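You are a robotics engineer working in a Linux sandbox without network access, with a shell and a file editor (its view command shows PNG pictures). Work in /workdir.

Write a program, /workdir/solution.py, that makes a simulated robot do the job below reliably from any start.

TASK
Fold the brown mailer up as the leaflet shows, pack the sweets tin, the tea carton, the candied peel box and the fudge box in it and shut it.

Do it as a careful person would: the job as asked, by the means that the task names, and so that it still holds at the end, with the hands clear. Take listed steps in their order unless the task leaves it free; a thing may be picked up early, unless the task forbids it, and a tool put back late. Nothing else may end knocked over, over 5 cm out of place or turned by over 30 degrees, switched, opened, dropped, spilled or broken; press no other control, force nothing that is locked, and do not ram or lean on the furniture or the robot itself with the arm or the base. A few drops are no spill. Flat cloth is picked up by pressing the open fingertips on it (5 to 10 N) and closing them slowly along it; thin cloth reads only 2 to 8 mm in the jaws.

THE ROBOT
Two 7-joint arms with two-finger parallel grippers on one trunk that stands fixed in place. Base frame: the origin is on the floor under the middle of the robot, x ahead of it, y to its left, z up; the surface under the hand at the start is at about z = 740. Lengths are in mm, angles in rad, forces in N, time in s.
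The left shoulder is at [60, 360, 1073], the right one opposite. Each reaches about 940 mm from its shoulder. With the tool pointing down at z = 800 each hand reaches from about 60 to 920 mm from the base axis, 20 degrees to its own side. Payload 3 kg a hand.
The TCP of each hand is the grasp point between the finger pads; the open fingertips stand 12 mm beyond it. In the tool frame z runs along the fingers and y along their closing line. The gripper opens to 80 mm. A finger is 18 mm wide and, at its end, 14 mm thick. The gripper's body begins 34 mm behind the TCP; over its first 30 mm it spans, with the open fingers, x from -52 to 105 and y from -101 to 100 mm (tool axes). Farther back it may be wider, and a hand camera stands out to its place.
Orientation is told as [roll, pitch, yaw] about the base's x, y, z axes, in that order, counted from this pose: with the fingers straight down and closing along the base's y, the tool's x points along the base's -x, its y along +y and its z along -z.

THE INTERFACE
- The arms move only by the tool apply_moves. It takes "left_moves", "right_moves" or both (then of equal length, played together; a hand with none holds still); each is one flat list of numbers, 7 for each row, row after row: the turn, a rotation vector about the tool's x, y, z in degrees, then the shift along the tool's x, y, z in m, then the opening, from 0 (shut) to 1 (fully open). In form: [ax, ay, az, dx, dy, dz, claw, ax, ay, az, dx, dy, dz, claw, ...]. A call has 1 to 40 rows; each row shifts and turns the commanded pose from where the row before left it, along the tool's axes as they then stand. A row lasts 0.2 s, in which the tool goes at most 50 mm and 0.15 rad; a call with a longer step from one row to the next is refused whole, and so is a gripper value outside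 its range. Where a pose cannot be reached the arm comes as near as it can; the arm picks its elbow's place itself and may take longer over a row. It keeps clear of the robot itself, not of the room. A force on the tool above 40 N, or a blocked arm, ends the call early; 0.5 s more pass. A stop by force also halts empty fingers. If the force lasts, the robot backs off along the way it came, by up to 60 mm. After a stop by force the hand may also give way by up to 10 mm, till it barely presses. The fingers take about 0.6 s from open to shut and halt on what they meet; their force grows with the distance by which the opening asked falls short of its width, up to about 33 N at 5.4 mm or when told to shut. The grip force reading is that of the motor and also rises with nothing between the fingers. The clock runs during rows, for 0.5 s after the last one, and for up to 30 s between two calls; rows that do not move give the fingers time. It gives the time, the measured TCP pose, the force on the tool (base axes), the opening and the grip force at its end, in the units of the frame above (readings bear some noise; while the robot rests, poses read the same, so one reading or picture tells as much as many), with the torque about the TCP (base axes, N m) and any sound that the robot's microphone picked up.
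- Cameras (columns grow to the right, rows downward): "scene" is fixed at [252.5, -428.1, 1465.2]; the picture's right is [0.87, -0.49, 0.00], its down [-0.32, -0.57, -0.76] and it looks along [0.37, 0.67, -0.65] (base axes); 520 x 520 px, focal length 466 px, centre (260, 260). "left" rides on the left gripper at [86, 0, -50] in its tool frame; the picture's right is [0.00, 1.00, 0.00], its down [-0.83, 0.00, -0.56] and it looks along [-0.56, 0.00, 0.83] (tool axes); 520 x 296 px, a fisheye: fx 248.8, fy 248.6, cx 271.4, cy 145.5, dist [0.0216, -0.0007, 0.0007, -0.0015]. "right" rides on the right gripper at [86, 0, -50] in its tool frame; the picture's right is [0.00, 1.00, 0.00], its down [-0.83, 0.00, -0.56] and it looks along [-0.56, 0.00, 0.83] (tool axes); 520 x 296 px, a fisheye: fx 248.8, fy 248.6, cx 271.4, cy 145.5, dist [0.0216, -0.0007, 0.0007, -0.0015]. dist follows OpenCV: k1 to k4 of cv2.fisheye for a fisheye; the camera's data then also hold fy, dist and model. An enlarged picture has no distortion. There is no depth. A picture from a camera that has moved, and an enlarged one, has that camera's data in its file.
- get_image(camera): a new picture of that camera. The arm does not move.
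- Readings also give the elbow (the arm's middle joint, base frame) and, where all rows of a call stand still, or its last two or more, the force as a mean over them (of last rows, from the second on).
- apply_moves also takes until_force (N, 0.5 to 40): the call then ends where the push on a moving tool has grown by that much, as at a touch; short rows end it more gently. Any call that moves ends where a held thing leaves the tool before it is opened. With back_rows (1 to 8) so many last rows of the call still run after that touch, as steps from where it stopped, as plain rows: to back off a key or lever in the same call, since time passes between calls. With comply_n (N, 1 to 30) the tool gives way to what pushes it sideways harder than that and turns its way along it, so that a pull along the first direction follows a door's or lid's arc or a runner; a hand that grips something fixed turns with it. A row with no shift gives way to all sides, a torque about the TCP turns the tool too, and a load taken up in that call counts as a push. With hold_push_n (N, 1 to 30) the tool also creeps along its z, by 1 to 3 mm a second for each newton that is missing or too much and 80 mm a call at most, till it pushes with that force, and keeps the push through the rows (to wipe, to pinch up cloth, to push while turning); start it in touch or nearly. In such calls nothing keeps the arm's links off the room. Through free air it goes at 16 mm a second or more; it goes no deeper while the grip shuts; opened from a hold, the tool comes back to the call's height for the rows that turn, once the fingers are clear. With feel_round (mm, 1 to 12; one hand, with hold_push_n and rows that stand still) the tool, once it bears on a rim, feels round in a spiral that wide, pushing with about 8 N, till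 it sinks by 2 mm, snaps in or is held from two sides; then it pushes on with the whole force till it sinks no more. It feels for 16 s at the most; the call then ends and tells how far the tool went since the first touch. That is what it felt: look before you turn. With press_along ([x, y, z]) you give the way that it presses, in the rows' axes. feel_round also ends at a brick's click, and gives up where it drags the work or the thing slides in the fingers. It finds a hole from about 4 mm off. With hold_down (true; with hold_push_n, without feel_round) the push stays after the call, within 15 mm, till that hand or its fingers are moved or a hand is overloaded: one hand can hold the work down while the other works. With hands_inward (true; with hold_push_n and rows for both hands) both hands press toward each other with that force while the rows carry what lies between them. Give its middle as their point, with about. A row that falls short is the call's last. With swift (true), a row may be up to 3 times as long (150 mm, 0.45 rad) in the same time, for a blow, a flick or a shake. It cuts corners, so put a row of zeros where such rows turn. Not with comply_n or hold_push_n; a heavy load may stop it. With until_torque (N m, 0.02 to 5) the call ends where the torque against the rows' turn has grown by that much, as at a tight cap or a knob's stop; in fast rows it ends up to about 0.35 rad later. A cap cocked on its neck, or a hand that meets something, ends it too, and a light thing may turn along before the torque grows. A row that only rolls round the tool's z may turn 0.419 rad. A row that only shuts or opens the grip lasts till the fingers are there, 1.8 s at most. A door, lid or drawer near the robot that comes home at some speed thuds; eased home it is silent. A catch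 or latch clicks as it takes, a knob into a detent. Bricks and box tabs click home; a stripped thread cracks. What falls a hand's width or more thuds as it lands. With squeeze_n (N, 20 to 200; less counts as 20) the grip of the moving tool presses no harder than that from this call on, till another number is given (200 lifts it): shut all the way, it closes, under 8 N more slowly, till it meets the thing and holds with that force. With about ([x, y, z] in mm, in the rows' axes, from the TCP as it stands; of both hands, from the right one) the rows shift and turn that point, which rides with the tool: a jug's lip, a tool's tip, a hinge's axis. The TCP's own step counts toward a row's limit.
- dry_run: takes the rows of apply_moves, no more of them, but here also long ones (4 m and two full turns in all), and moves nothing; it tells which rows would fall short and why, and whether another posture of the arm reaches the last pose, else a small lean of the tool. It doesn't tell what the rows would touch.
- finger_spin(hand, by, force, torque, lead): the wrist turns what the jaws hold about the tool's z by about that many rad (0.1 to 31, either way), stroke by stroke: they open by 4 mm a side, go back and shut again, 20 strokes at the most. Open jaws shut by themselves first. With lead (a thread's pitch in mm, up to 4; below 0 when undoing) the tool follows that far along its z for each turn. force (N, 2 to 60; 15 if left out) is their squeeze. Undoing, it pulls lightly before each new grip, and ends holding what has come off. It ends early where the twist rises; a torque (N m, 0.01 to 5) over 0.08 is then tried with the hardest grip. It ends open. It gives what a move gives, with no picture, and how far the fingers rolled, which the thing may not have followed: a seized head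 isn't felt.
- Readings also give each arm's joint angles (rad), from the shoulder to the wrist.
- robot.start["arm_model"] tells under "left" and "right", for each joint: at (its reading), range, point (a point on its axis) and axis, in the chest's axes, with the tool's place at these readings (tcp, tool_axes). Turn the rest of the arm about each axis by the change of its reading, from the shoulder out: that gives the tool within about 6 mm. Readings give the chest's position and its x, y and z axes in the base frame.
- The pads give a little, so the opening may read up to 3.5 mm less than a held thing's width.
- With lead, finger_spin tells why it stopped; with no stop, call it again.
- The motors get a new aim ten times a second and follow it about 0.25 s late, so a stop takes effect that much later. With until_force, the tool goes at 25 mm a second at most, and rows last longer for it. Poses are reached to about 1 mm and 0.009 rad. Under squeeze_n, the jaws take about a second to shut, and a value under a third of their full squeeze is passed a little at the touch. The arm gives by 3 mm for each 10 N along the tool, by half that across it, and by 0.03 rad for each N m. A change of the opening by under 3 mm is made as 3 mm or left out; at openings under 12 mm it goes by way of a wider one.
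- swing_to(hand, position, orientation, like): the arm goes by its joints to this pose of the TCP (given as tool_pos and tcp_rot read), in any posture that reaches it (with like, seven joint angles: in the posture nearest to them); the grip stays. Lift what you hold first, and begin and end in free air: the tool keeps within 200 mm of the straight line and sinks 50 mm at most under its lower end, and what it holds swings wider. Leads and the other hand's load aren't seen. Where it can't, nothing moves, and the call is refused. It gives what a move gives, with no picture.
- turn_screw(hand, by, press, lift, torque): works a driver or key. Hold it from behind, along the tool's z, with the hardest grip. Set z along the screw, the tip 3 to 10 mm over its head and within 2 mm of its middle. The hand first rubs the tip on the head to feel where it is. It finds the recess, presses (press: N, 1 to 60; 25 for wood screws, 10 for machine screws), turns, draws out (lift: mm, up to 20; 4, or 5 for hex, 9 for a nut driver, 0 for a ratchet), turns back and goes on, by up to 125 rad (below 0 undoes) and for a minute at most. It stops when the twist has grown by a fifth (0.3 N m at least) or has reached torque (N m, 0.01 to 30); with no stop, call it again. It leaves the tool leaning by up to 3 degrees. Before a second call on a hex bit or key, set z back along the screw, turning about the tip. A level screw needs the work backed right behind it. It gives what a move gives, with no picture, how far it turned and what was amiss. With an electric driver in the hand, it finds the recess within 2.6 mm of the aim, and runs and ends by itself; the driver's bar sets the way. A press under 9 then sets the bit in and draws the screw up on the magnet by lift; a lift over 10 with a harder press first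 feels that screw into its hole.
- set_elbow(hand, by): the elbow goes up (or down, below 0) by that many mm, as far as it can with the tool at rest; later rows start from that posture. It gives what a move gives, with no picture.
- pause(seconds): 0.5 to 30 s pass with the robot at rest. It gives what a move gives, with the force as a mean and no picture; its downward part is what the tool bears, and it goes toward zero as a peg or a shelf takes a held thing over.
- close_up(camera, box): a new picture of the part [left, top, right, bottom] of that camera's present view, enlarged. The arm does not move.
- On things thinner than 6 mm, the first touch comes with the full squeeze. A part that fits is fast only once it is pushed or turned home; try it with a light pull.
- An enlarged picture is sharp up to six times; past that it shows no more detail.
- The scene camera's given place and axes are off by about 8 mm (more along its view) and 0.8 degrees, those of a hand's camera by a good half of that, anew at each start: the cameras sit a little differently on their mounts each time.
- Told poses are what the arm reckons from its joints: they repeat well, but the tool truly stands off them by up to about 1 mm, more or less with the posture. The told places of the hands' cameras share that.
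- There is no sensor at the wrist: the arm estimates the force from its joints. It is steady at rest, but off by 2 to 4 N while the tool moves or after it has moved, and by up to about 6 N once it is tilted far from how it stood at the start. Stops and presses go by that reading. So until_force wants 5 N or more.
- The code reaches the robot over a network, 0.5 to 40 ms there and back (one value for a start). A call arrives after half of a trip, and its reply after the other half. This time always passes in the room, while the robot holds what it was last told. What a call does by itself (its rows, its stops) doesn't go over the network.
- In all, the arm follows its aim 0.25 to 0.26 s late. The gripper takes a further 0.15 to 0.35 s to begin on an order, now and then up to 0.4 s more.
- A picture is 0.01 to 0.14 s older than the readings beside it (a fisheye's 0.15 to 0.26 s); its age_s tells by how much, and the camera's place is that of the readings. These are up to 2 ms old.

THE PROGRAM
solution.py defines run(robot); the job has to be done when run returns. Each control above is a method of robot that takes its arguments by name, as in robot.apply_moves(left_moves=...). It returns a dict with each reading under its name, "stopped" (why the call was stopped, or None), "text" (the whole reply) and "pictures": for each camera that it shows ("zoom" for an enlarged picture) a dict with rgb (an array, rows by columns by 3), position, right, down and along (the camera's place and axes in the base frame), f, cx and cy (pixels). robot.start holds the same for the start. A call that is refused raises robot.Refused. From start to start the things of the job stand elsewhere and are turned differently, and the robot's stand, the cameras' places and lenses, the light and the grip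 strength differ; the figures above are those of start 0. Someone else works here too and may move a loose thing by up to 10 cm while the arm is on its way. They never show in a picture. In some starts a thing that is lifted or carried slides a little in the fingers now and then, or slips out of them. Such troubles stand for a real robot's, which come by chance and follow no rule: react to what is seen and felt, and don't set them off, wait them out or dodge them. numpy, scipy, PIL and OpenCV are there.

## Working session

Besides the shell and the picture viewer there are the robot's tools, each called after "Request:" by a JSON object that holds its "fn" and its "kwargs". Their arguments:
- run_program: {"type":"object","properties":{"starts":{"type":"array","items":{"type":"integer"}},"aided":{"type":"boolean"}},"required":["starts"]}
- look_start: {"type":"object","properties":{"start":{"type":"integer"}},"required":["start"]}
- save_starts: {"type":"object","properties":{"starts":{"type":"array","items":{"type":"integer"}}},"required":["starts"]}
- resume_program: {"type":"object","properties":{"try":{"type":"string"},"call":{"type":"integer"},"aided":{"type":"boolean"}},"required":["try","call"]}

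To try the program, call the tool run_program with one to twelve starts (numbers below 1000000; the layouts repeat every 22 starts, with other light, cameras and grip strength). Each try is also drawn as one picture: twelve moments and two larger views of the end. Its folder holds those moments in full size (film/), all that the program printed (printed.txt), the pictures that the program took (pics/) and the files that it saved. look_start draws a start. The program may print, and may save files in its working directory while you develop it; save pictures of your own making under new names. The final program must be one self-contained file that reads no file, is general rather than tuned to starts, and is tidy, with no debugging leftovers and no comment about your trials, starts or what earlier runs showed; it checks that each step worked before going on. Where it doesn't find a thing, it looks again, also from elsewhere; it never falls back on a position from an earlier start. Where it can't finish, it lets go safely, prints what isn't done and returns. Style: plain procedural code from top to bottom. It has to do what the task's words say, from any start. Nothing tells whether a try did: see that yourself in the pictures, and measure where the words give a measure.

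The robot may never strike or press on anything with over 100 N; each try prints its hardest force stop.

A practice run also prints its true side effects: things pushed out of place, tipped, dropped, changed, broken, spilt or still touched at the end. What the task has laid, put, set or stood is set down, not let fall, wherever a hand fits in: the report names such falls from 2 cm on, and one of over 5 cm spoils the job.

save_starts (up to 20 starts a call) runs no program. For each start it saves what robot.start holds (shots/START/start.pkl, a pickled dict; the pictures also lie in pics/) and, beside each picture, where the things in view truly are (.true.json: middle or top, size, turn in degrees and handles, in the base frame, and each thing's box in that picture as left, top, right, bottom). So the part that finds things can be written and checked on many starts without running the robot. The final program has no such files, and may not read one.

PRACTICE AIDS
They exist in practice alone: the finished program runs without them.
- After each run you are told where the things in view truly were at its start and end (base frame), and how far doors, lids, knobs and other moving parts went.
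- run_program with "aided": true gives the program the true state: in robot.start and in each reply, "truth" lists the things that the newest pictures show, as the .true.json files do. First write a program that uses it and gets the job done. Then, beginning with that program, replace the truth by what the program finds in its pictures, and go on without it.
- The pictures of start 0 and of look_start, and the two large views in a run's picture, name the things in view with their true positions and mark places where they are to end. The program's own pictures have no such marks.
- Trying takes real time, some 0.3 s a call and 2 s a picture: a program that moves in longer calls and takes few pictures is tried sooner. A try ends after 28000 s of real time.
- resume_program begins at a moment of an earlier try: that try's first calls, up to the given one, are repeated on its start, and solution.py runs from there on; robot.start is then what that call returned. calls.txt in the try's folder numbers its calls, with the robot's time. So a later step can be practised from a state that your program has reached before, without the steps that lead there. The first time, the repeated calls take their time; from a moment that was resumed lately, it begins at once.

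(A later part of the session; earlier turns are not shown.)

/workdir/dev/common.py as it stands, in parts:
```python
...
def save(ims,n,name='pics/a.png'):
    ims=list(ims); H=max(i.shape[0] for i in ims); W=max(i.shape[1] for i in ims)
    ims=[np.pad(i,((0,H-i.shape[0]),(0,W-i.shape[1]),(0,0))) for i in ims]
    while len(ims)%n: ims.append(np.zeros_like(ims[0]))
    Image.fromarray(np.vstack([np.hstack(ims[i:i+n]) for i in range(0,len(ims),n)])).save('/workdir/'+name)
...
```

Request:
{"fn": "run_program", "kwargs": {"starts": [79,82,73,78]}}

```text
start 79: the program ran to its end; ended at 1040 s after 592 calls; force stops 2, the hardest at 40 N; side effects: none; picture: runs/118_start79/film.png
truly, at the start (base frame, mm): brown mailer middle [443.0, 171.0, 741.0], turned -153.0 degrees; sweets tin middle [317.0, 517.0, 750.0], turned -66.0 degrees; brown mailer inside top [445.0, 168.0, 743.0], turned -153.0 degrees; tea carton middle [555.0, 522.0, 750.0], turned 147.0 degrees; candied peel box middle [560.0, 403.0, 749.0], turned 128.0 degrees; fudge box middle [401.0, 423.0, 750.0], turned -80.0 degrees; brown mailer left lid wing middle [618.0, 59.0, 743.0], turned to -0.0 degrees (shut 90.0, open 0.0); brown mailer tuck flap middle [563.0, -65.0, 745.0], turned to 0.2 degrees (shut 90.0, open 0.0); brown mailer lid middle [524.0, 11.0, 743.0], turned to 1.0 degrees (shut 90.0, open 0.0); brown mailer left back ear middle [587.0, 145.0, 742.0], turned to 0.0 degrees (shut 90.0, open 0.0); napkin middle [569.0, -157.0, 758.0], its own corners [[585.0, -176.0, 740.0], [617.0, -251.0, 766.0], [466.0, -261.0, 741.0], [488.0, -81.0, 741.0]], 32% lying open; brown mailer back wall middle [484.0, 91.0, 742.0], turned to 0.3 degrees (shut 90.0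, open 0.0); leaflet middle [812.0, 244.0, 873.0], turned -86.0 degrees; brown mailer right lid wing middle [430.0, -37.0, 743.0], turned to -0.0 degrees (shut 90.0, open 0.0); brown mailer left outer wall middle [554.0, 228.0, 742.0], turned to 0.3 degrees (shut 90.0, open 0.0); brown mailer left wall top middle [585.0, 244.0, 742.0], turned to 0.0 degrees (shut 90.0, open 0.0)
truly, at the end (base frame, mm): brown mailer middle [423.0, 101.0, 741.0], turned -98.0 degrees; brown mailer left wall top middle [436.0, 191.0, 805.0], turned to 77.2 degrees (shut 90.0, open 0.0); holder side middle [367.0, -185.0, 766.0], turned -90.0 degrees; brown mailer left front ear middle [403.0, 195.0, 772.0], turned to 89.5 degrees (shut 90.0, open 0.0); brown mailer left outer wall middle [437.0, 194.0, 773.0], turned to 89.7 degrees (shut 90.0, open 0.0); brown mailer left lid wing middle [435.0, 180.0, 781.0], turned to 95.2 degrees (shut 90.0, open 0.0); brown mailer left inner wall middle [436.0, 187.0, 775.0], turned to 102.0 degrees (shut 90.0, open 0.0); holder side middle [321.0, -185.0, 766.0], turned -90.0 degrees; napkin middle [564.0, -142.0, 749.0], its own corners [[630.0, -125.0, 741.0], [677.0, -272.0, 742.0], [399.0, -231.0, 741.0], [529.0, -12.0, 741.0]], 59% lying open; brown mailer right wall top middle [410.0, 12.0, 805.0], turned to 80.3 degrees (shut 90.0, open 0.0); brown mailer lid middle [423.0, 101.0, 804.0], turned to 89.3 degrees (shut 90.0, open 0.0); holder side middle [275.0, -185.0, 766.0], turned -90.0 degrees; brown mailer tuck flap middle [367.0, 110.0, 776.0], turned to 90.3 degrees (shut 90.0, open 0.0); brown mailer front wall middle [364.0, 110.0, 773.0], turned to 89.2 degrees (shut 90.0, open 0.0); brown mailer right outer wall middle [409.0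, 9.0, 773.0], turned to 89.6 degrees (shut 90.0, open 0.0); brown mailer right inner wall middle [410.0, 16.0, 775.0], turned to 99.0 degrees (shut 90.0, open 0.0)
truly, parts that move: brown mailer left lid wing turns from 90 (shut) to 0 (open) degrees: -0 at the start, -0.1 to 165.3 on the way, 95.2 at the end; brown mailer tuck flap turns from 90 (shut) to 0 (open) degrees: 0.2 at the start, -1.7 to 90.3 on the way, 90.3 at the end; brown mailer lid turns from 90 (shut) to 0 (open) degrees: 1 at the start, -3.7 to 89.3 on the way, 89.3 at the end; brown mailer left back ear turns from 90 (shut) to 0 (open) degrees: 0 at the start, -6.1 to 135.8 on the way, 89.5 at the end; brown mailer back wall turns from 90 (shut) to 0 (open) degrees: 0.3 at the start, -0 to 138.7 on the way, 91.1 at the end; brown mailer right lid wing turns from 90 (shut) to 0 (open) degrees: -0 at the start, -0.1 to 164.8 on the way, 96.2 at the end; brown mailer left outer wall turns from 90 (shut) to 0 (open) degrees: 0.3 at the start, 0 to 90.4 on the way, 89.7 at the end; brown mailer left wall top turns from 90 (shut) to 0 (open) degrees: 0 at the start, -0.4 to 96.3 on the way, 77.2 at the end
While moving the mailer: stopped in row 9 (left hand): the force on the tool passed its limit at 40 N (the readings are from after the stop).
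While moving the mailer: stopped in row 4 (left hand): the force on the tool passed its limit at 40 N (the readings are from after the stop).
While packing the candied peel box: it does not lie as it did.
While packing the fudge box: it is not where it was.
The mailer is folded, packed and shut.

start 82: the program ran to its end; ended at 1064 s after 589 calls; force stops 0; side effects: none; picture: runs/118_start82/film.png
truly, at the start (base frame, mm): brown mailer middle [589.0, -349.0, 741.0], turned -165.0 degrees; sweets tin middle [840.0, -138.0, 750.0], turned -135.0 degrees; brown mailer inside top [590.0, -353.0, 743.0], turned -165.0 degrees; tea carton middle [869.0, -42.0, 750.0], turned 133.0 degrees; candied peel box middle [749.0, -11.0, 749.0], turned -108.0 degrees; fudge box middle [843.0, -251.0, 750.0], turned 144.0 degrees; brown mailer right outer wall middle [468.0, -381.0, 741.0], turned to -0.0 degrees (shut 90.0, open 0.0); brown mailer right wall top middle [434.0, -390.0, 741.0], turned to 0.0 degrees (shut 90.0, open 0.0); brown mailer right back ear middle [499.0, -465.0, 741.0], turned to 0.0 degrees (shut 90.0, open 0.0); brown mailer back wall middle [612.0, -437.0, 741.0], turned to -0.0 degrees (shut 90.0, open 0.0); brown mailer right front ear middle [454.0, -292.0, 741.0], turned to -0.0 degrees (shut 90.0, open 0.0); brown mailer front wall middle [566.0, -262.0, 741.0], turned to 0.0 degrees (shut 90.0, open 0.0); brown mailer right inner wall middle [401.0, -399.0, 741.0], turned to 0.0 degrees (shut 90.0, open 0.0); brown mailer right lid wing middle [533.0, -550.0, 741.0], turned to 0.0 degrees (shut 90.0, open 0.0); brown mailer lid middle [634.0, -523.0, 741.0], turned to -0.0 degrees (shut 90.0, open 0.0);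 brown mailer left outer wall middle [710.0, -318.0, 741.0], turned to -0.0 degrees (shut 90.0, open 0.0)
truly, at the end (base frame, mm): brown mailer middle [600.0, -221.0, 741.0], turned -113.0 degrees; brown mailer left wall top middle [634.0, -138.0, 805.0], turned to 80.7 degrees (shut 90.0, open 0.0); holder side middle [341.0, -532.0, 766.0], turned -135.0 degrees; brown mailer left front ear middle [604.0, -125.0, 772.0], turned to 89.5 degrees (shut 90.0, open 0.0); brown mailer left outer wall middle [636.0, -135.0, 773.0], turned to 89.6 degrees (shut 90.0, open 0.0); brown mailer left inner wall middle [633.0, -142.0, 775.0], turned to 98.5 degrees (shut 90.0, open 0.0); brown mailer left lid wing middle [631.0, -148.0, 779.0], turned to 96.3 degrees (shut 90.0, open 0.0); napkin middle [493.0, -659.0, 757.0], its own corners [[492.0, -714.0, 741.0], [471.0, -775.0, 759.0], [385.0, -604.0, 741.0], [503.0, -518.0, 741.0]], 28% lying open; holder side middle [308.0, -499.0, 766.0], turned -135.0 degrees; brown mailer lid middle [600.0, -222.0, 802.0], turned to 90.8 degrees (shut 90.0, open 0.0); holder side middle [276.0, -467.0, 766.0], turned -135.0 degrees; brown mailer front wall middle [545.0, -198.0, 773.0], turned to 89.2 degrees (shut 90.0, open 0.0); brown mailer tuck flap middle [548.0, -200.0, 772.0], turned to 88.8 degrees (shut 90.0, open 0.0); lemon peg middle [339.0, -834.0, 774.0], turned -135.0 degrees; brown mailer back wall middle [654.0, -244.0, 773.0], turned to 91.2 degrees (shut 90.0, open 0.0); napkin holder middle [200.0, -723.0, 747.0], turned -135.0 degrees
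truly, parts that move: brown mailer right outer wall turns from 90 (shut) to 0 (open) degrees: -0 at the start, -0 to 90.4 on the way, 89.6 at the end; brown mailer right wall top turns from 90 (shut) to 0 (open) degrees: 0 at the start, -0.4 to 98.2 on the way, 81 at the end; brown mailer right back ear turns from 90 (shut) to 0 (open) degrees: 0 at the start, -6.2 to 132.6 on the way, 89.5 at the end; brown mailer back wall turns from 90 (shut) to 0 (open) degrees: -0 at the start, -0 to 138.7 on the way, 91.2 at the end; brown mailer right front ear turns from 90 (shut) to 0 (open) degrees: -0 at the start, -30.9 to 146.9 on the way, 89.5 at the end; brown mailer front wall turns from 90 (shut) to 0 (open) degrees: 0 at the start, 0 to 147.8 on the way, 89.2 at the end; brown mailer right inner wall turns from 90 (shut) to 0 (open) degrees: 0 at the start, 0 to 107.1 on the way, 98.3 at the end; brown mailer right lid wing turns from 90 (shut) to 0 (open) degrees: 0 at the start, 0 to 164.2 on the way, 95.5 at the end
The mailer is folded, packed and shut.

start 73: the program ran to its end; ended at 841 s after 500 calls; force stops 0; side effects: none; picture: runs/118_start73/film.png
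truly, at the start (base frame, mm): brown mailer middle [670.0, 107.0, 741.0], turned 20.0 degrees; sweets tin middle [488.0, 434.0, 750.0], turned 136.0 degrees; brown mailer inside top [668.0, 111.0, 743.0], turned 20.0 degrees; tea carton middle [794.0, 498.0, 750.0], turned 18.0 degrees; candied peel box middle [626.0, 460.0, 749.0], turned -33.0 degrees; fudge box middle [758.0, 399.0, 750.0], turned -88.0 degrees; brown mailer left front ear middle [592.0, -17.0, 741.0], turned to -0.0 degrees (shut 90.0, open 0.0); brown mailer left outer wall middle [552.0, 63.0, 741.0], turned to -0.0 degrees (shut 90.0, open 0.0); brown mailer left wall top middle [520.0, 51.0, 741.0], turned to 0.0 degrees (shut 90.0, open 0.0); brown mailer front wall middle [701.0, 22.0, 741.0], turned to 0.0 degrees (shut 90.0, open 0.0); brown mailer left inner wall middle [488.0, 39.0, 741.0], turned to 0.0 degrees (shut 90.0, open 0.0); brown mailer left back ear middle [530.0, 150.0, 741.0], turned to 0.0 degrees (shut 90.0, open 0.0); brown mailer back wall middle [638.0, 192.0, 741.0], turned to -0.0 degrees (shut 90.0, open 0.0); holder side middle [567.0, -235.0, 766.0], turned -90.0 degrees; brown mailer right front ear middle [809.0, 64.0, 741.0], turned to -0.0 degrees (shut 90.0, open 0.0); holder side middle [521.0, -235.0, 766.0], turned -90.0 degrees
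truly, at the end (base frame, mm): brown mailer middle [557.0, 85.0, 741.0], turned -106.0 degrees; brown mailer right wall top middle [532.0, -1.0, 805.0], turned to 80.5 degrees (shut 90.0, open 0.0); brown mailer left wall top middle [582.0, 172.0, 805.0], turned to 79.7 degrees (shut 90.0, open 0.0); holder side middle [475.0, -235.0, 766.0], turned -90.0 degrees; brown mailer right outer wall middle [531.0, -5.0, 773.0], turned to 89.6 degrees (shut 90.0, open 0.0); brown mailer left outer wall middle [583.0, 175.0, 773.0], turned to 89.6 degrees (shut 90.0, open 0.0); brown mailer right lid wing middle [535.0, 9.0, 780.0], turned to 96.2 degrees (shut 90.0, open 0.0); brown mailer right inner wall middle [533.0, 2.0, 775.0], turned to 98.8 degrees (shut 90.0, open 0.0); holder side middle [521.0, -235.0, 766.0], turned -90.0 degrees; brown mailer left inner wall middle [581.0, 168.0, 775.0], turned to 99.5 degrees (shut 90.0, open 0.0); holder side middle [567.0, -235.0, 766.0], turned -90.0 degrees; brown mailer lid middle [557.0, 85.0, 803.0], turned to 89.9 degrees (shut 90.0, open 0.0); brown mailer tuck flap middle [503.0, 101.0, 774.0], turned to 89.7 degrees (shut 90.0, open 0.0); brown mailer front wall middle [500.0, 102.0, 773.0], turned to 89.2 degrees (shut 90.0, open 0.0); brown mailer back wall middle [613.0, 69.0, 773.0], turned to 91.1 degrees (shut 90.0, open 0.0); napkin middle [772.0, -208.0, 757.0], its own corners [[785.0, -227.0, 740.0], [813.0, -304.0, 768.0], [667.0, -308.0, 741.0], [689.0, -131.0, 741.0]], 32% lying open
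truly, parts that move: brown mailer left front ear turns from 90 (shut) to 0 (open) degrees: -0 at the start, -31.1 to 144.7 on the way, 89.5 at the end; brown mailer left outer wall turns from 90 (shut) to 0 (open) degrees: -0 at the start, -0 to 90.4 on the way, 89.6 at the end; brown mailer left wall top turns from 90 (shut) to 0 (open) degrees: 0 at the start, -0.2 to 96.9 on the way, 79.7 at the end; brown mailer front wall turns from 90 (shut) to 0 (open) degrees: 0 at the start, 0 to 147.8 on the way, 89.2 at the end; brown mailer left inner wall turns from 90 (shut) to 0 (open) degrees: 0 at the start, 0 to 110.1 on the way, 99.5 at the end; brown mailer left back ear turns from 90 (shut) to 0 (open) degrees: 0 at the start, -5.3 to 132.9 on the way, 89.5 at the end; brown mailer back wall turns from 90 (shut) to 0 (open) degrees: -0 at the start, -0 to 138.1 on the way, 91.1 at the end; brown mailer right front ear turns from 90 (shut) to 0 (open) degrees: -0 at the start, -31.1 to 142.6 on the way, 89.5 at the end
While raising the front wall: the right hand has no clear way to its next place.
While packing the candied peel box: stopped in row 23 (left hand): the held thing left the tool.
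The mailer is folded, packed and shut.

start 78: the program ran to its end; ended at 1165 s after 661 calls; force stops 0; side effects: none; picture: runs/118_start78/film.png
truly, at the start (base frame, mm): brown mailer middle [552.0, -346.0, 741.0], turned -137.0 degrees; sweets tin middle [700.0, -66.0, 750.0], turned 157.0 degrees; brown mailer inside top [555.0, -349.0, 743.0], turned -137.0 degrees; tea carton middle [766.0, 4.0, 750.0], turned -50.0 degrees; candied peel box middle [863.0, -293.0, 749.0], turned 97.0 degrees; fudge box middle [846.0, -113.0, 750.0], turned -148.0 degrees; brown mailer right back ear middle [527.0, -490.0, 741.0], turned to 0.0 degrees (shut 90.0, open 0.0); brown mailer right outer wall middle [460.0, -431.0, 741.0], turned to -0.0 degrees (shut 90.0, open 0.0); brown mailer right wall top middle [435.0, -454.0, 741.0], turned to 0.0 degrees (shut 90.0, open 0.0); brown mailer back wall middle [614.0, -413.0, 741.0], turned to -0.0 degrees (shut 90.0, open 0.0); brown mailer right inner wall middle [410.0, -477.0, 741.0], turned to 0.0 degrees (shut 90.0, open 0.0); brown mailer right lid wing middle [597.0, -550.0, 741.0], turned to 0.0 degrees (shut 90.0, open 0.0); brown mailer right front ear middle [406.0, -359.0, 741.0], turned to -0.0 degrees (shut 90.0, open 0.0); brown mailer lid middle [674.0, -478.0, 741.0], turned to -0.0 degrees (shut 90.0, open 0.0); brown mailer front wall middle [491.0, -280.0, 741.0], turned to 0.0 degrees (shut 90.0, open 0.0); holder side middle [305.0, -567.0, 766.0], turned -135.0 degrees
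truly, at the end (base frame, mm): brown mailer middle [568.0, -242.0, 741.0], turned -123.0 degrees; brown mailer right wall top middle [520.0, -318.0, 805.0], turned to 80.1 degrees (shut 90.0, open 0.0); brown mailer right outer wall middle [518.0, -321.0, 773.0], turned to 89.6 degrees (shut 90.0, open 0.0); brown mailer right lid wing middle [525.0, -310.0, 779.0], turned to 93.8 degrees (shut 90.0, open 0.0); brown mailer right inner wall middle [522.0, -315.0, 775.0], turned to 99.1 degrees (shut 90.0, open 0.0); holder side middle [273.0, -535.0, 766.0], turned -135.0 degrees; holder side middle [305.0, -567.0, 766.0], turned -135.0 degrees; holder side middle [240.0, -502.0, 766.0], turned -135.0 degrees; brown mailer lid middle [568.0, -243.0, 803.0], turned to 90.6 degrees (shut 90.0, open 0.0); brown mailer left wall top middle [617.0, -166.0, 805.0], turned to 74.8 degrees (shut 90.0, open 0.0); brown mailer tuck flap middle [521.0, -212.0, 773.0], turned to 89.0 degrees (shut 90.0, open 0.0); brown mailer front wall middle [518.0, -211.0, 773.0], turned to 89.2 degrees (shut 90.0, open 0.0); brown mailer left outer wall middle [618.0, -164.0, 773.0], turned to 89.8 degrees (shut 90.0, open 0.0); brown mailer left lid wing middle [611.0, -175.0, 779.0], turned to 94.8 degrees (shut 90.0, open 0.0); brown mailer left inner wall middle [615.0, -170.0, 775.0], turned to 104.3 degrees (shut 90.0, open 0.0); brown mailer back wall middle [617.0, -274.0, 773.0], turned to 91.2 degrees (shut 90.0, open 0.0)
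truly, parts that move: brown mailer right back ear turns from 90 (shut) to 0 (open) degrees: 0 at the start, -5.5 to 130.7 on the way, 89.5 at the end; brown mailer right outer wall turns from 90 (shut) to 0 (open) degrees: -0 at the start, -0 to 90.4 on the way, 89.6 at the end; brown mailer right wall top turns from 90 (shut) to 0 (open) degrees: 0 at the start, -0.3 to 98.2 on the way, 80.1 at the end; brown mailer back wall turns from 90 (shut) to 0 (open) degrees: -0 at the start, -0 to 138.3 on the way, 91.2 at the end; brown mailer right inner wall turns from 90 (shut) to 0 (open) degrees: 0 at the start, 0 to 111.2 on the way, 99.1 at the end; brown mailer right lid wing turns from 90 (shut) to 0 (open) degrees: 0 at the start, 0 to 162.5 on the way, 93.8 at the end; brown mailer right front ear turns from 90 (shut) to 0 (open) degrees: -0 at the start, -30.5 to 148.9 on the way, 89.5 at the end; brown mailer lid turns from 90 (shut) to 0 (open) degrees: -0 at the start, -1.7 to 90.6 on the way, 90.6 at the end
While moving the mailer: the left fingers stand 0.0 mm apart.
While packing the fudge box: it does not lie as it did.
The mailer is folded, packed and shut.
```

View /workdir/runs/118_start79/film.png

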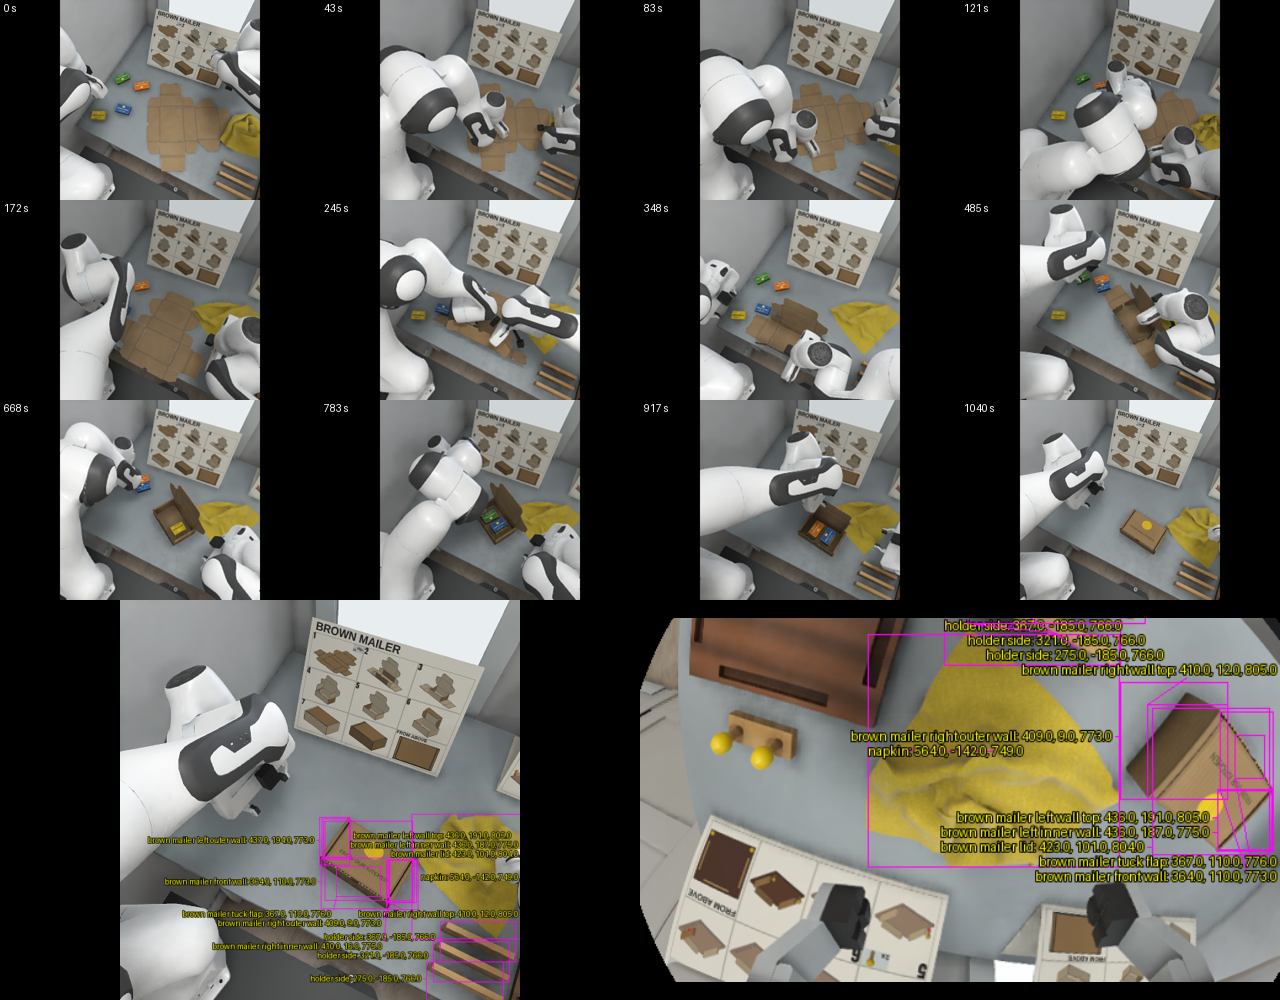

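View /workdir/runs/118_start82/film.png

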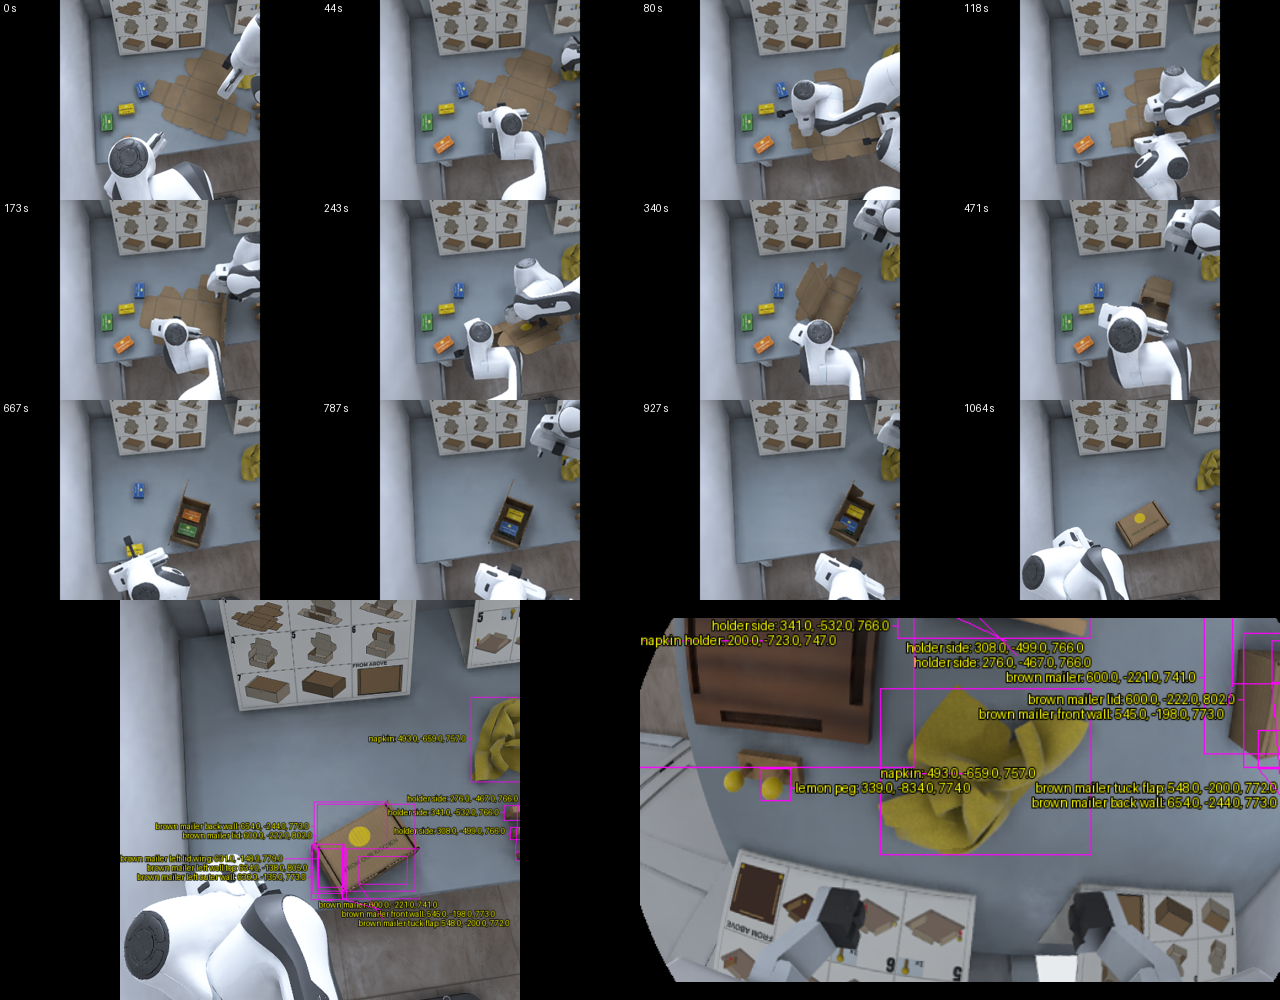

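View /workdir/runs/118_start73/film.png

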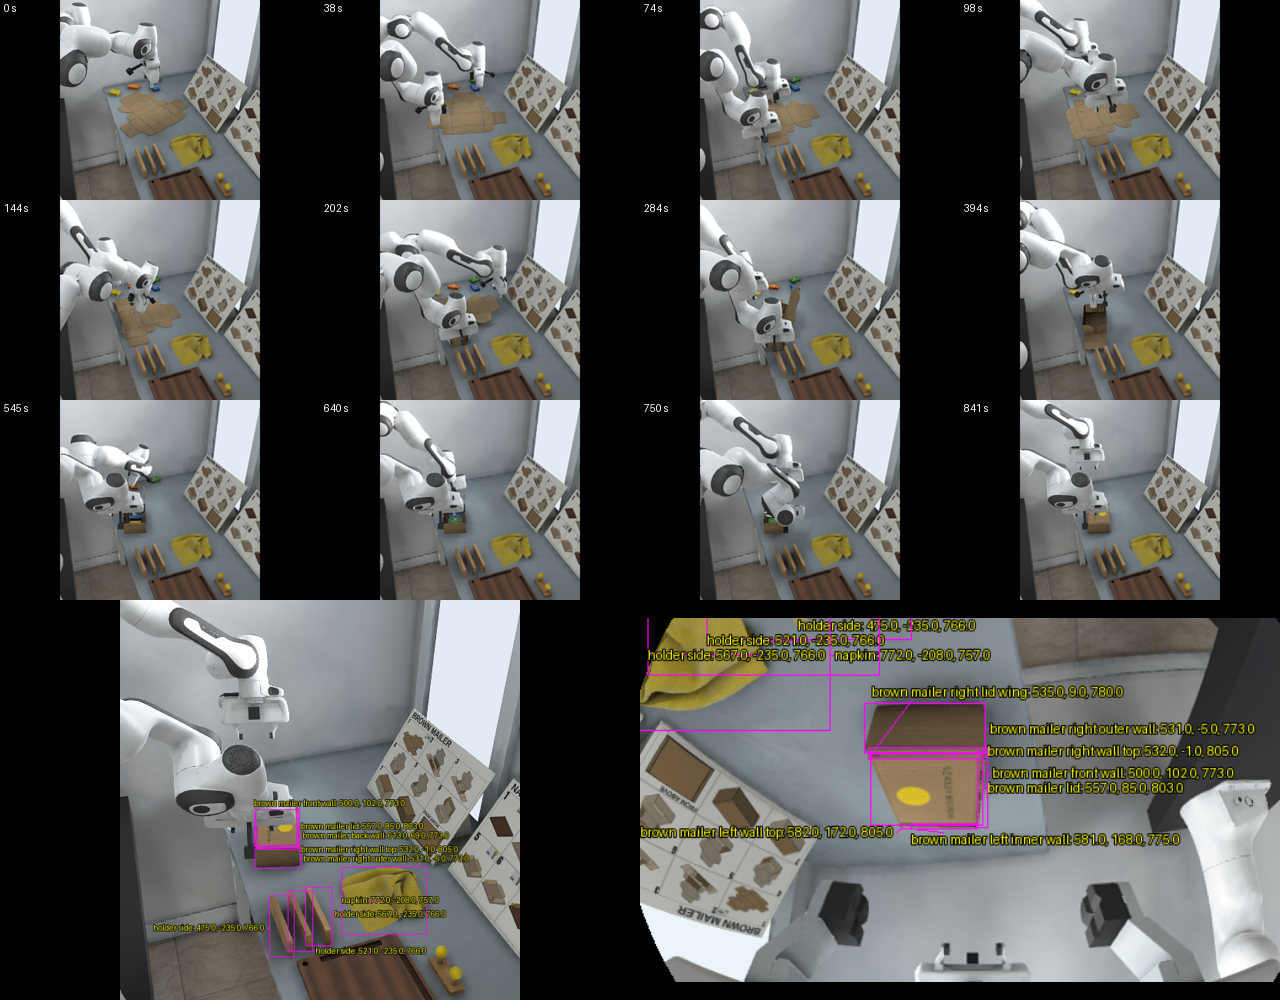

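View /workdir/runs/118_start78/film.png

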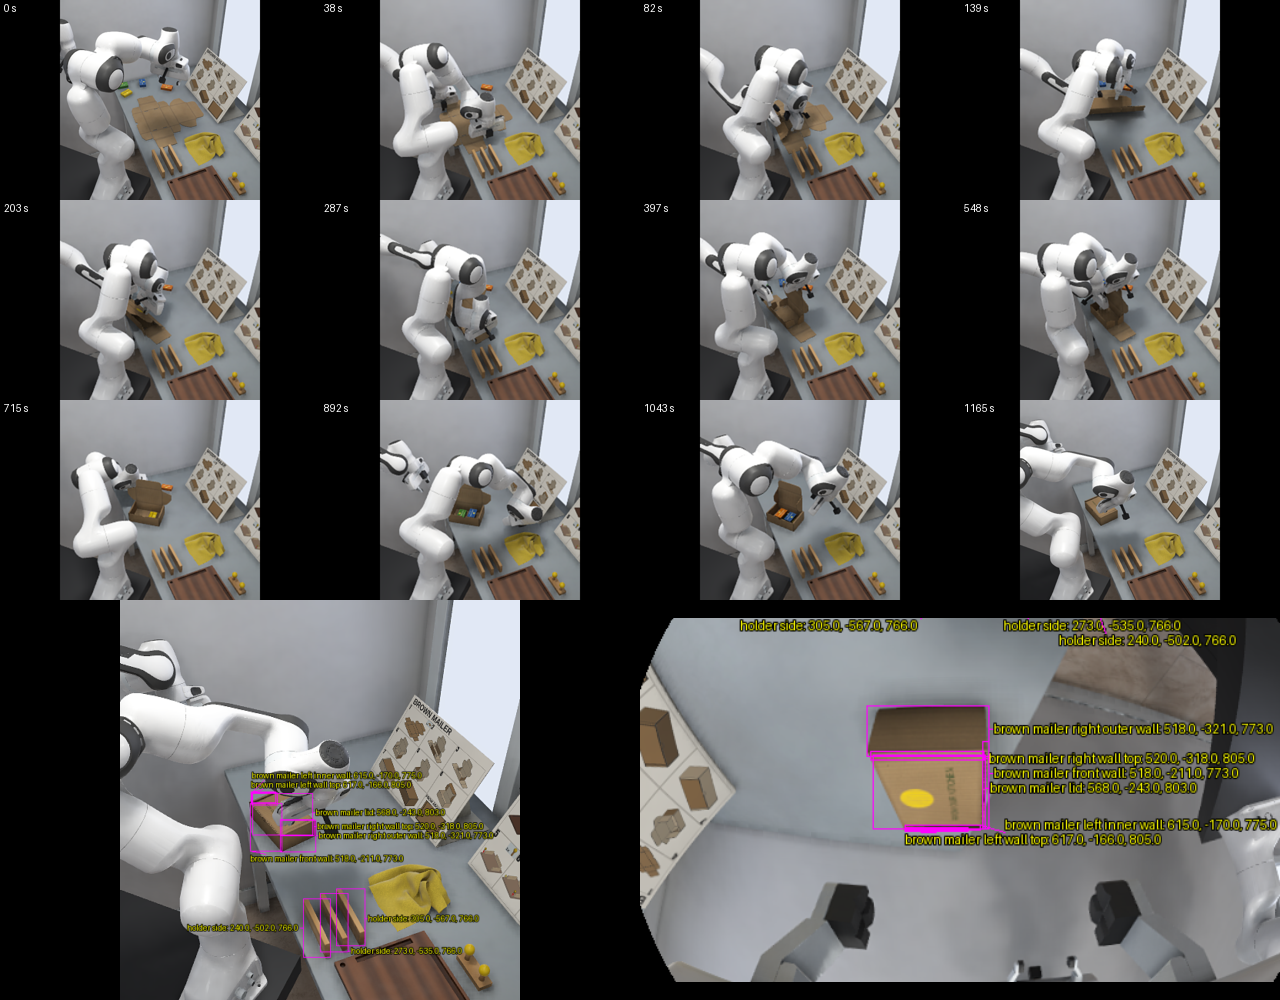

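```bash
cd /workdir && ls runs/118_start79 runs/118_start79/film; cat runs/118_start79/printed.txt; grep -n -i "stop\|limit" runs/118_start79/calls.txt | head -20; sed -n 1,140p runs/118_start79/calls.txt | cut -c1-170
```

```text
runs/118_start79:
calls.txt
film
film.png
pics
printed.txt
solution.py

runs/118_start79/film:
00_0s.png
01_43s.png
02_83s.png
03_121s.png
04_172s.png
05_245s.png
06_348s.png
07_485s.png
08_668s.png
09_783s.png
10_917s.png
11_1040s.png
While moving the mailer: stopped in row 9 (left hand): the force on the tool passed its limit at 40 N (the readings are from after the stop).
While moving the mailer: stopped in row 4 (left hand): the force on the tool passed its limit at 40 N (the readings are from after the stop).
While packing the candied peel box: it does not lie as it did.
While packing the fudge box: it is not where it was.
The mailer is folded, packed and shut.
1 2.7 s swing_to
2 4.3 s swing_to
3 5.3 s pause
4 5.3 s get_image
5 5.4 s get_image
6 8.8 s swing_to
7 11.8 s swing_to
8 12.9 s pause
9 12.9 s get_image
10 12.9 s get_image
11 13.0 s close_up
12 18.4 s swing_to
13 19.4 s pause
14 19.5 s get_image
15 19.5 s get_image
16 24.4 s apply_moves
17 25.8 s apply_moves
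18 30.3 s swing_to
19 31.6 s apply_moves
20 32.8 s apply_moves
21 34.1 s apply_moves
22 43.2 s apply_moves
23 45.6 s apply_moves
24 47.9 s apply_moves
25 49.2 s apply_moves
26 50.5 s apply_moves
27 51.8 s apply_moves
28 53.0 s apply_moves
29 56.6 s swing_to
30 58.5 s apply_moves
31 62.4 s swing_to
32 63.4 s pause
33 63.4 s get_image
34 63.5 s get_image
35 63.5 s close_up
36 68.5 s swing_to
37 69.5 s pause
38 69.6 s get_image
39 69.6 s get_image
40 70.9 s apply_moves
41 72.2 s apply_moves
42 75.7 s swing_to
43 77.0 s apply_moves
44 78.1 s apply_moves
45 79.5 s apply_moves
46 82.8 s apply_moves
47 84.8 s apply_moves
48 86.0 s apply_moves
49 87.4 s apply_moves
50 88.7 s apply_moves
51 90.0 s apply_moves
52 91.3 s apply_moves
53 94.5 s swing_to
54 96.5 s apply_moves
55 100.3 s swing_to
56 101.3 s pause
57 101.4 s get_image
58 101.4 s get_image
59 101.4 s close_up
60 108.0 s swing_to
61 109.8 s apply_moves
62 111.5 s swing_to
63 113.2 s apply_moves
64 114.3 s pause
65 114.3 s get_image
66 114.3 s get_image
67 119.5 s apply_moves
68 121.2 s apply_moves
69 123.2 s apply_moves
70 126.3 s apply_moves
71 127.4 s apply_moves
72 128.3 s apply_moves
73 130.1 s swing_to
74 131.7 s apply_moves
75 134.8 s swing_to
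76 136.3 s apply_moves
77 137.4 s pause
78 137.4 s get_image
79 137.4 s get_image
80 137.5 s close_up
81 141.5 s swing_to
82 143.4 s apply_moves
83 145.3 s swing_to
84 147.0 s apply_moves
85 148.0 s pause
86 148.1 s get_image
87 148.1 s get_image
88 153.1 s apply_moves
89 154.8 s apply_moves
90 156.7 s apply_moves
91 160.8 s apply_moves
92 162.0 s apply_moves
93 162.9 s apply_moves
94 168.1 s swing_to
95 169.8 s apply_moves
96 171.5 s swing_to
97 173.2 s apply_moves
98 174.3 s pause
99 174.3 s get_image
100 174.3 s get_image
101 174.4 s close_up
102 177.9 s swing_to
103 178.9 s pause
104 178.9 s get_image
105 179.0 s get_image
106 180.2 s apply_moves
107 181.5 s apply_moves
108 184.1 s swing_to
109 187.8 s swing_to
110 189.7 s apply_moves
111 190.8 s apply_moves
112 192.3 s apply_moves
113 195.7 s apply_moves
114 197.4 s apply_moves
115 202.5 s apply_moves
116 203.7 s apply_moves
117 208.2 s pause
118 210.5 s apply_moves
119 211.6 s apply_moves
120 212.8 s apply_moves
121 214.7 s apply_moves
122 216.6 s swing_to
123 219.7 s swing_to
124 221.2 s apply_moves
125 223.9 s swing_to
126 225.0 s pause
127 225.0 s get_image
128 225.0 s get_image
129 225.1 s close_up
130 232.4 s swing_to
131 233.4 s pause
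132 233.4 s get_image
133 233.5 s get_image
134 234.7 s apply_moves
135 236.1 s apply_moves
136 237.9 s swing_to
137 239.3 s apply_moves
138 240.4 s apply_moves
139 241.9 s apply_moves
140 244.9 s apply_moves
```

```bash
cd /workdir && cat src/i_napkin.py src/y_main.py
```

```text
# ---------------------------------------------------------------- the napkin

def frame_along(point, way):
    """A frame at a point of the table with its y along a way, as seen from the mailer's frame."""
    return within(flat(*point[:2], np.degrees(np.arctan2(way[1], way[0])) - 90))


def nearest_first(point):
    return sorted(HANDS, key=lambda hand: np.linalg.norm(S.arms[hand].point[0] - point))


def holding_down(hand, point, pull):
    """A pose in which a hand easily holds the flat blank against a pull at a point: in line with it, and well away."""
    options = []
    places = carry(place(), [(0, 0, 0), (0, 150, 0), (-150, 0, 0), (150, 0, 0), (-70, -70, 0), (70, -70, 0)])
    for at, (z, lean) in product(places, ((6, 24), (2.5, 0))):
        pose = moved(frame_along(at, at - S.arms[hand].point[0]), tips(0, 0, z, 0, lean, gap=80))
        cost = max(0, 260 - np.linalg.norm(at - point)) / 15 + np.linalg.norm(np.cross(at - point, unit(pull))) / 100
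        options.append((cost + effort(press_down(hand, pose), S.mailer), pose))
    return min(options, key=lambda option: option[0])[1]


def napkin_strokes(hand, point, pull, yaws):
    """Pinches cloth up at a point and draws it along the table, with the hand turned to the easiest of these yaws."""
    def strokes(yaw):
        start = moved(frame_along(point, pull), tips(0, 0, 3, yaw, gap=70))
        low, end = shifted(start, z=-5), shifted(start, *(pull @ place()[:3, :3])[:2], 8)
        return [*press_down(hand, start), go(hand, 30, *(opened(low, gap) for gap in range(63, -1, -7))),
                go(hand, 4, *[opened(low, 0)] * 3, opened(shifted(start, z=8), 0)),
                go(hand, 8, opened(end, 0), *[end] * 4), *lift_off(hand, end)]

    return min(map(strokes, yaws), key=lambda option: effort(option, S.mailer) + clearance(legs(option)[0][1]))


def uncover(views):
    """Draws the napkin's edge off the blank, which would else drag all of it along. Notes where its middle was."""
    for _ in range(2):
        cloth = table_grid(S.table, *MAP)[find_napkin(views)]
        outside = distances(footprint(S.mailer, S.table, *MAP) > 0)
        edge = cloth[on_map(outside, cloth) == 0]
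        if len(edge) < 10:
            return
        S.napkin = cloth.mean(0) if S.napkin is None else S.napkin
        way = unit(cloth.mean(0) - edge.mean(0))
        inward = 4 * np.argmax(np.minimum(on_map(outside, edge.mean(0) + np.outer(range(0, 61, 4), way)), 10))
        point, pull = edge.mean(0) + inward * way, (inward + 40) * way
        hand, other = nearest_first(point)
        hold = holding_down(other, point, pull)
        strokes = [*press_down(other, hold), *napkin_strokes(hand, point, pull, (0, 180)), *lift_off(other, hold)]
        views = relocate(strokes, [spot(S.mailer)])


def put_napkin_back():
    """Draws the napkin back to its place, if it was moved off the blank."""
    for _ in range(2 * (S.napkin is not None)):
        hand = nearest_first(S.napkin)[0]
        above = moved(frame_along(S.napkin, S.napkin - S.arms[hand].point[0]), tips(0, -90, 240, gap=80))
        if not look_from(hand, above):
            return
        wait(0.5)
        cloth = table_grid(S.table, *MAP)[find_napkin([take(hand)])]
        pull = S.napkin - cloth.mean(0) if len(cloth) else np.zeros(3)
        if np.linalg.norm(pull) < 22:
            return
        strokes = napkin_strokes(hand, cloth.mean(0) + 35 * unit(pull), pull + 10 * unit(pull), range(0, 360, 45))
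        make_way(*legs(strokes)[0])
        relocate(strokes, [spot(S.mailer)])


# ---------------------------------------------------------------- the job

def fold(number):
    """Does one of the leaflet's steps, and again if the pictures show that it did not take."""
    step = STEPS[number]
    for attempt in range(4):
        if number == 0 and S.mailer.get('front wall', 0) < 25:
            bring_to_edge()
        if attempt and step.strokes is lid_strokes and S.mailer.get('lid', 0) < 25 and not S.objected:
            print('The lid did not go down; its wings are folded anew.')
            fold(number - 3)
            fold(number - 2)
        if number and S.mailer.get('lid', 0) < 15:
            make_room(number)
        if not step.creases:
            return pack()
        hand = easiest_way(step, S.mailer)[1]
        try:
            play(step.strokes(hand, S.mailer))
        except Trouble as trouble:
            print(f'While {step.name}: {trouble}.')
            if isinstance(trouble, NoWay):
                S.mishaps.append((step.name, hand))
            back_off()
        latched = step.strokes is not side_wall_strokes or S.clicks > 1 or attempt > 1
        inspect(outcomes(step), step.creases)
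        if latched and all(S.mailer[crease] >= least - 2 * attempt for crease, (least, _, _) in step.creases.items()):
            return
    raise Trouble(f'{step.name} did not work')


def begin(robot):
    S.robot, S.reply, S.clicks, S.objected, S.cast, S.layers = robot, robot.start, 0, False, {}, {}
    S.mounts = {camera: np.zeros(6) for camera in CAMERAS}
    S.aim = {hand: measured(hand) for hand in HANDS}
    S.gap = {hand: S.reply[f'{hand}_opening'] for hand in HANDS}
    S.working, S.holding, S.napkin, S.piles = 'left', None, None, {1: 3, -1: 3}
    S.packed, S.mishaps, S.doubts = [], [], []
    load_arms(robot.start)


def run(robot):
    begin(robot)
    left = [step.name for step in STEPS]
    try:
        uncover(survey())
        for number in range(len(STEPS)):
            fold(number)
            del left[0]
        print('The mailer is folded, packed and shut.')
        left = ['putting the napkin back']
        put_napkin_back()
    except (Trouble, robot.Refused) as trouble:
        back_off()
        print(f'Stopped, as {trouble}. Not done: {", ".join(left)}.')
```

```bash
cd /workdir && python3 - <<'E'
from PIL import Image
import glob
fs=sorted(glob.glob('runs/118_start79/film/*.png'))[:6]
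ims=[Image.open(f).convert('RGB').resize((520,520)) for f in fs]
W=Image.new('RGB',(1560,1040))
for i,im in enumerate(ims): W.paste(im,((i%3)*520,(i//3)*520))
W.save('pics/a.png')
E
ls runs/118_start79/pics | head -60; grep -n "def relocate" -A32 solution.py; grep -n "def bring_to_edge" -A40 solution.py
```

```text
000_left.json
000_left.png
000_right.json
000_right.png
000_scene.json
000_scene.png
005_left.json
005_left.png
006_right.json
006_right.png
011_left.json
011_left.png
012_right.json
012_right.png
013_zoom.json
013_zoom.png
017_left.json
017_left.png
018_right.json
018_right.png
042_left.json
042_left.png
043_right.json
043_right.png
044_zoom.json
044_zoom.png
048_left.json
048_left.png
049_right.json
049_right.png
072_left.json
072_left.png
073_right.json
073_right.png
074_zoom.json
074_zoom.png
082_left.json
082_left.png
083_right.json
083_right.png
098_left.json
098_left.png
099_right.json
099_right.png
100_zoom.json
100_zoom.png
107_left.json
107_left.png
108_right.json
108_right.png
123_left.json
123_left.png
124_right.json
124_right.png
125_zoom.json
125_zoom.png
128_left.json
128_left.png
129_right.json
129_right.png
1631:def relocate(strokes, way):
1632-    """Plays strokes that move the mailer along a way, and sees how far it got."""
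1633-    try:
1634-        play(strokes, company=False)
1635-    except Trouble as trouble:
1636-        print(f'While moving the mailer: {trouble}.')
1637-        back_off()
1638-    return inspect([put(S.mailer, way[i]) for i in (-1, 0, len(way) // 2)])
1639-
1640-
1641-def bring_to_edge():
1642-    """Shoves the flat blank to where its front wall can be lifted."""
1643-    target = None
1644-    for _ in range(6):
1645-        if 22 < overhang() < 52 and easiest_way(STEPS[0], S.mailer)[0] < (3 if target is None else 8):
1646-            return
1647-        if target is None:
1648-            target = spot_at_edge()[0]
1649-        relocate(*shove(way_to(target)))
1650-    raise Trouble("the blank does not get to the table's edge")
1651-
1652-
1653-def make_room(number):
1654-    """Slides the mailer if this step would be hard to do where it lies."""
1655-    for _ in range(3):
1656-        cost = easiest_way(STEPS[number], S.mailer)[0] + in_the_way(spot(S.mailer), outline(S.mailer), 8)
1657-        target, better = spot_for(number) if cost > 2.5 else (None, np.inf)
1658-        if not better < cost + 2:
1659-            return
1660-        way = np.vstack([spot(S.mailer), glide(spot(S.mailer), target, 6)])
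1661-        strokes = min((slide_strokes(hand, way) for hand in HANDS), key=lambda strokes: effort(strokes, S.mailer))
1662-        make_way(*legs(strokes)[0])
1663-        relocate(strokes, way)
1641:def bring_to_edge():
1642-    """Shoves the flat blank to where its front wall can be lifted."""
1643-    target = None
1644-    for _ in range(6):
1645-        if 22 < overhang() < 52 and easiest_way(STEPS[0], S.mailer)[0] < (3 if target is None else 8):
1646-            return
1647-        if target is None:
1648-            target = spot_at_edge()[0]
1649-        relocate(*shove(way_to(target)))
1650-    raise Trouble("the blank does not get to the table's edge")
1651-
1652-
1653-def make_room(number):
1654-    """Slides the mailer if this step would be hard to do where it lies."""
1655-    for _ in range(3):
1656-        cost = easiest_way(STEPS[number], S.mailer)[0] + in_the_way(spot(S.mailer), outline(S.mailer), 8)
1657-        target, better = spot_for(number) if cost > 2.5 else (None, np.inf)
1658-        if not better < cost + 2:
1659-            return
1660-        way = np.vstack([spot(S.mailer), glide(spot(S.mailer), target, 6)])
1661-        strokes = min((slide_strokes(hand, way) for hand in HANDS), key=lambda strokes: effort(strokes, S.mailer))
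1662-        make_way(*legs(strokes)[0])
1663-        relocate(strokes, way)
1664-        if np.linalg.norm((spot(S.mailer) - target) / (20, 20, 8)) < 1:
1665-            return
1666-
1667-
1668-# ---------------------------------------------------------------- looking at the mailer
1669-
1670-def lookout(hand):
1671-    """A pose beside the mailer from which the hand's camera sees all of it."""
1672-    side, yaw = SIDE[hand], S.mailer['yaw']
1673-    if S.mailer.get('back wall', 0) < 30:
1674-        middle, height, lean = 40, 220, 6
1675-    else:
1676-        middle, height, lean = (-50, 230, 26) if S.mailer.get(f'{hand} outer wall', 0) > 60 else (-40, 260, 12)
1677-    x, y, _ = carry(place(), (0, middle, 0))
1678-    askew = wrap(yaw + 90 - 0.4 * np.degrees(np.arctan2(y, x)))
1679-    view = flat(x, y, yaw - askew + np.clip(askew, -25, 25))
1680-    return moved(within(view), tips(side * 220, 0, height, side * 90, 0, side * lean, 80))
1681-
```

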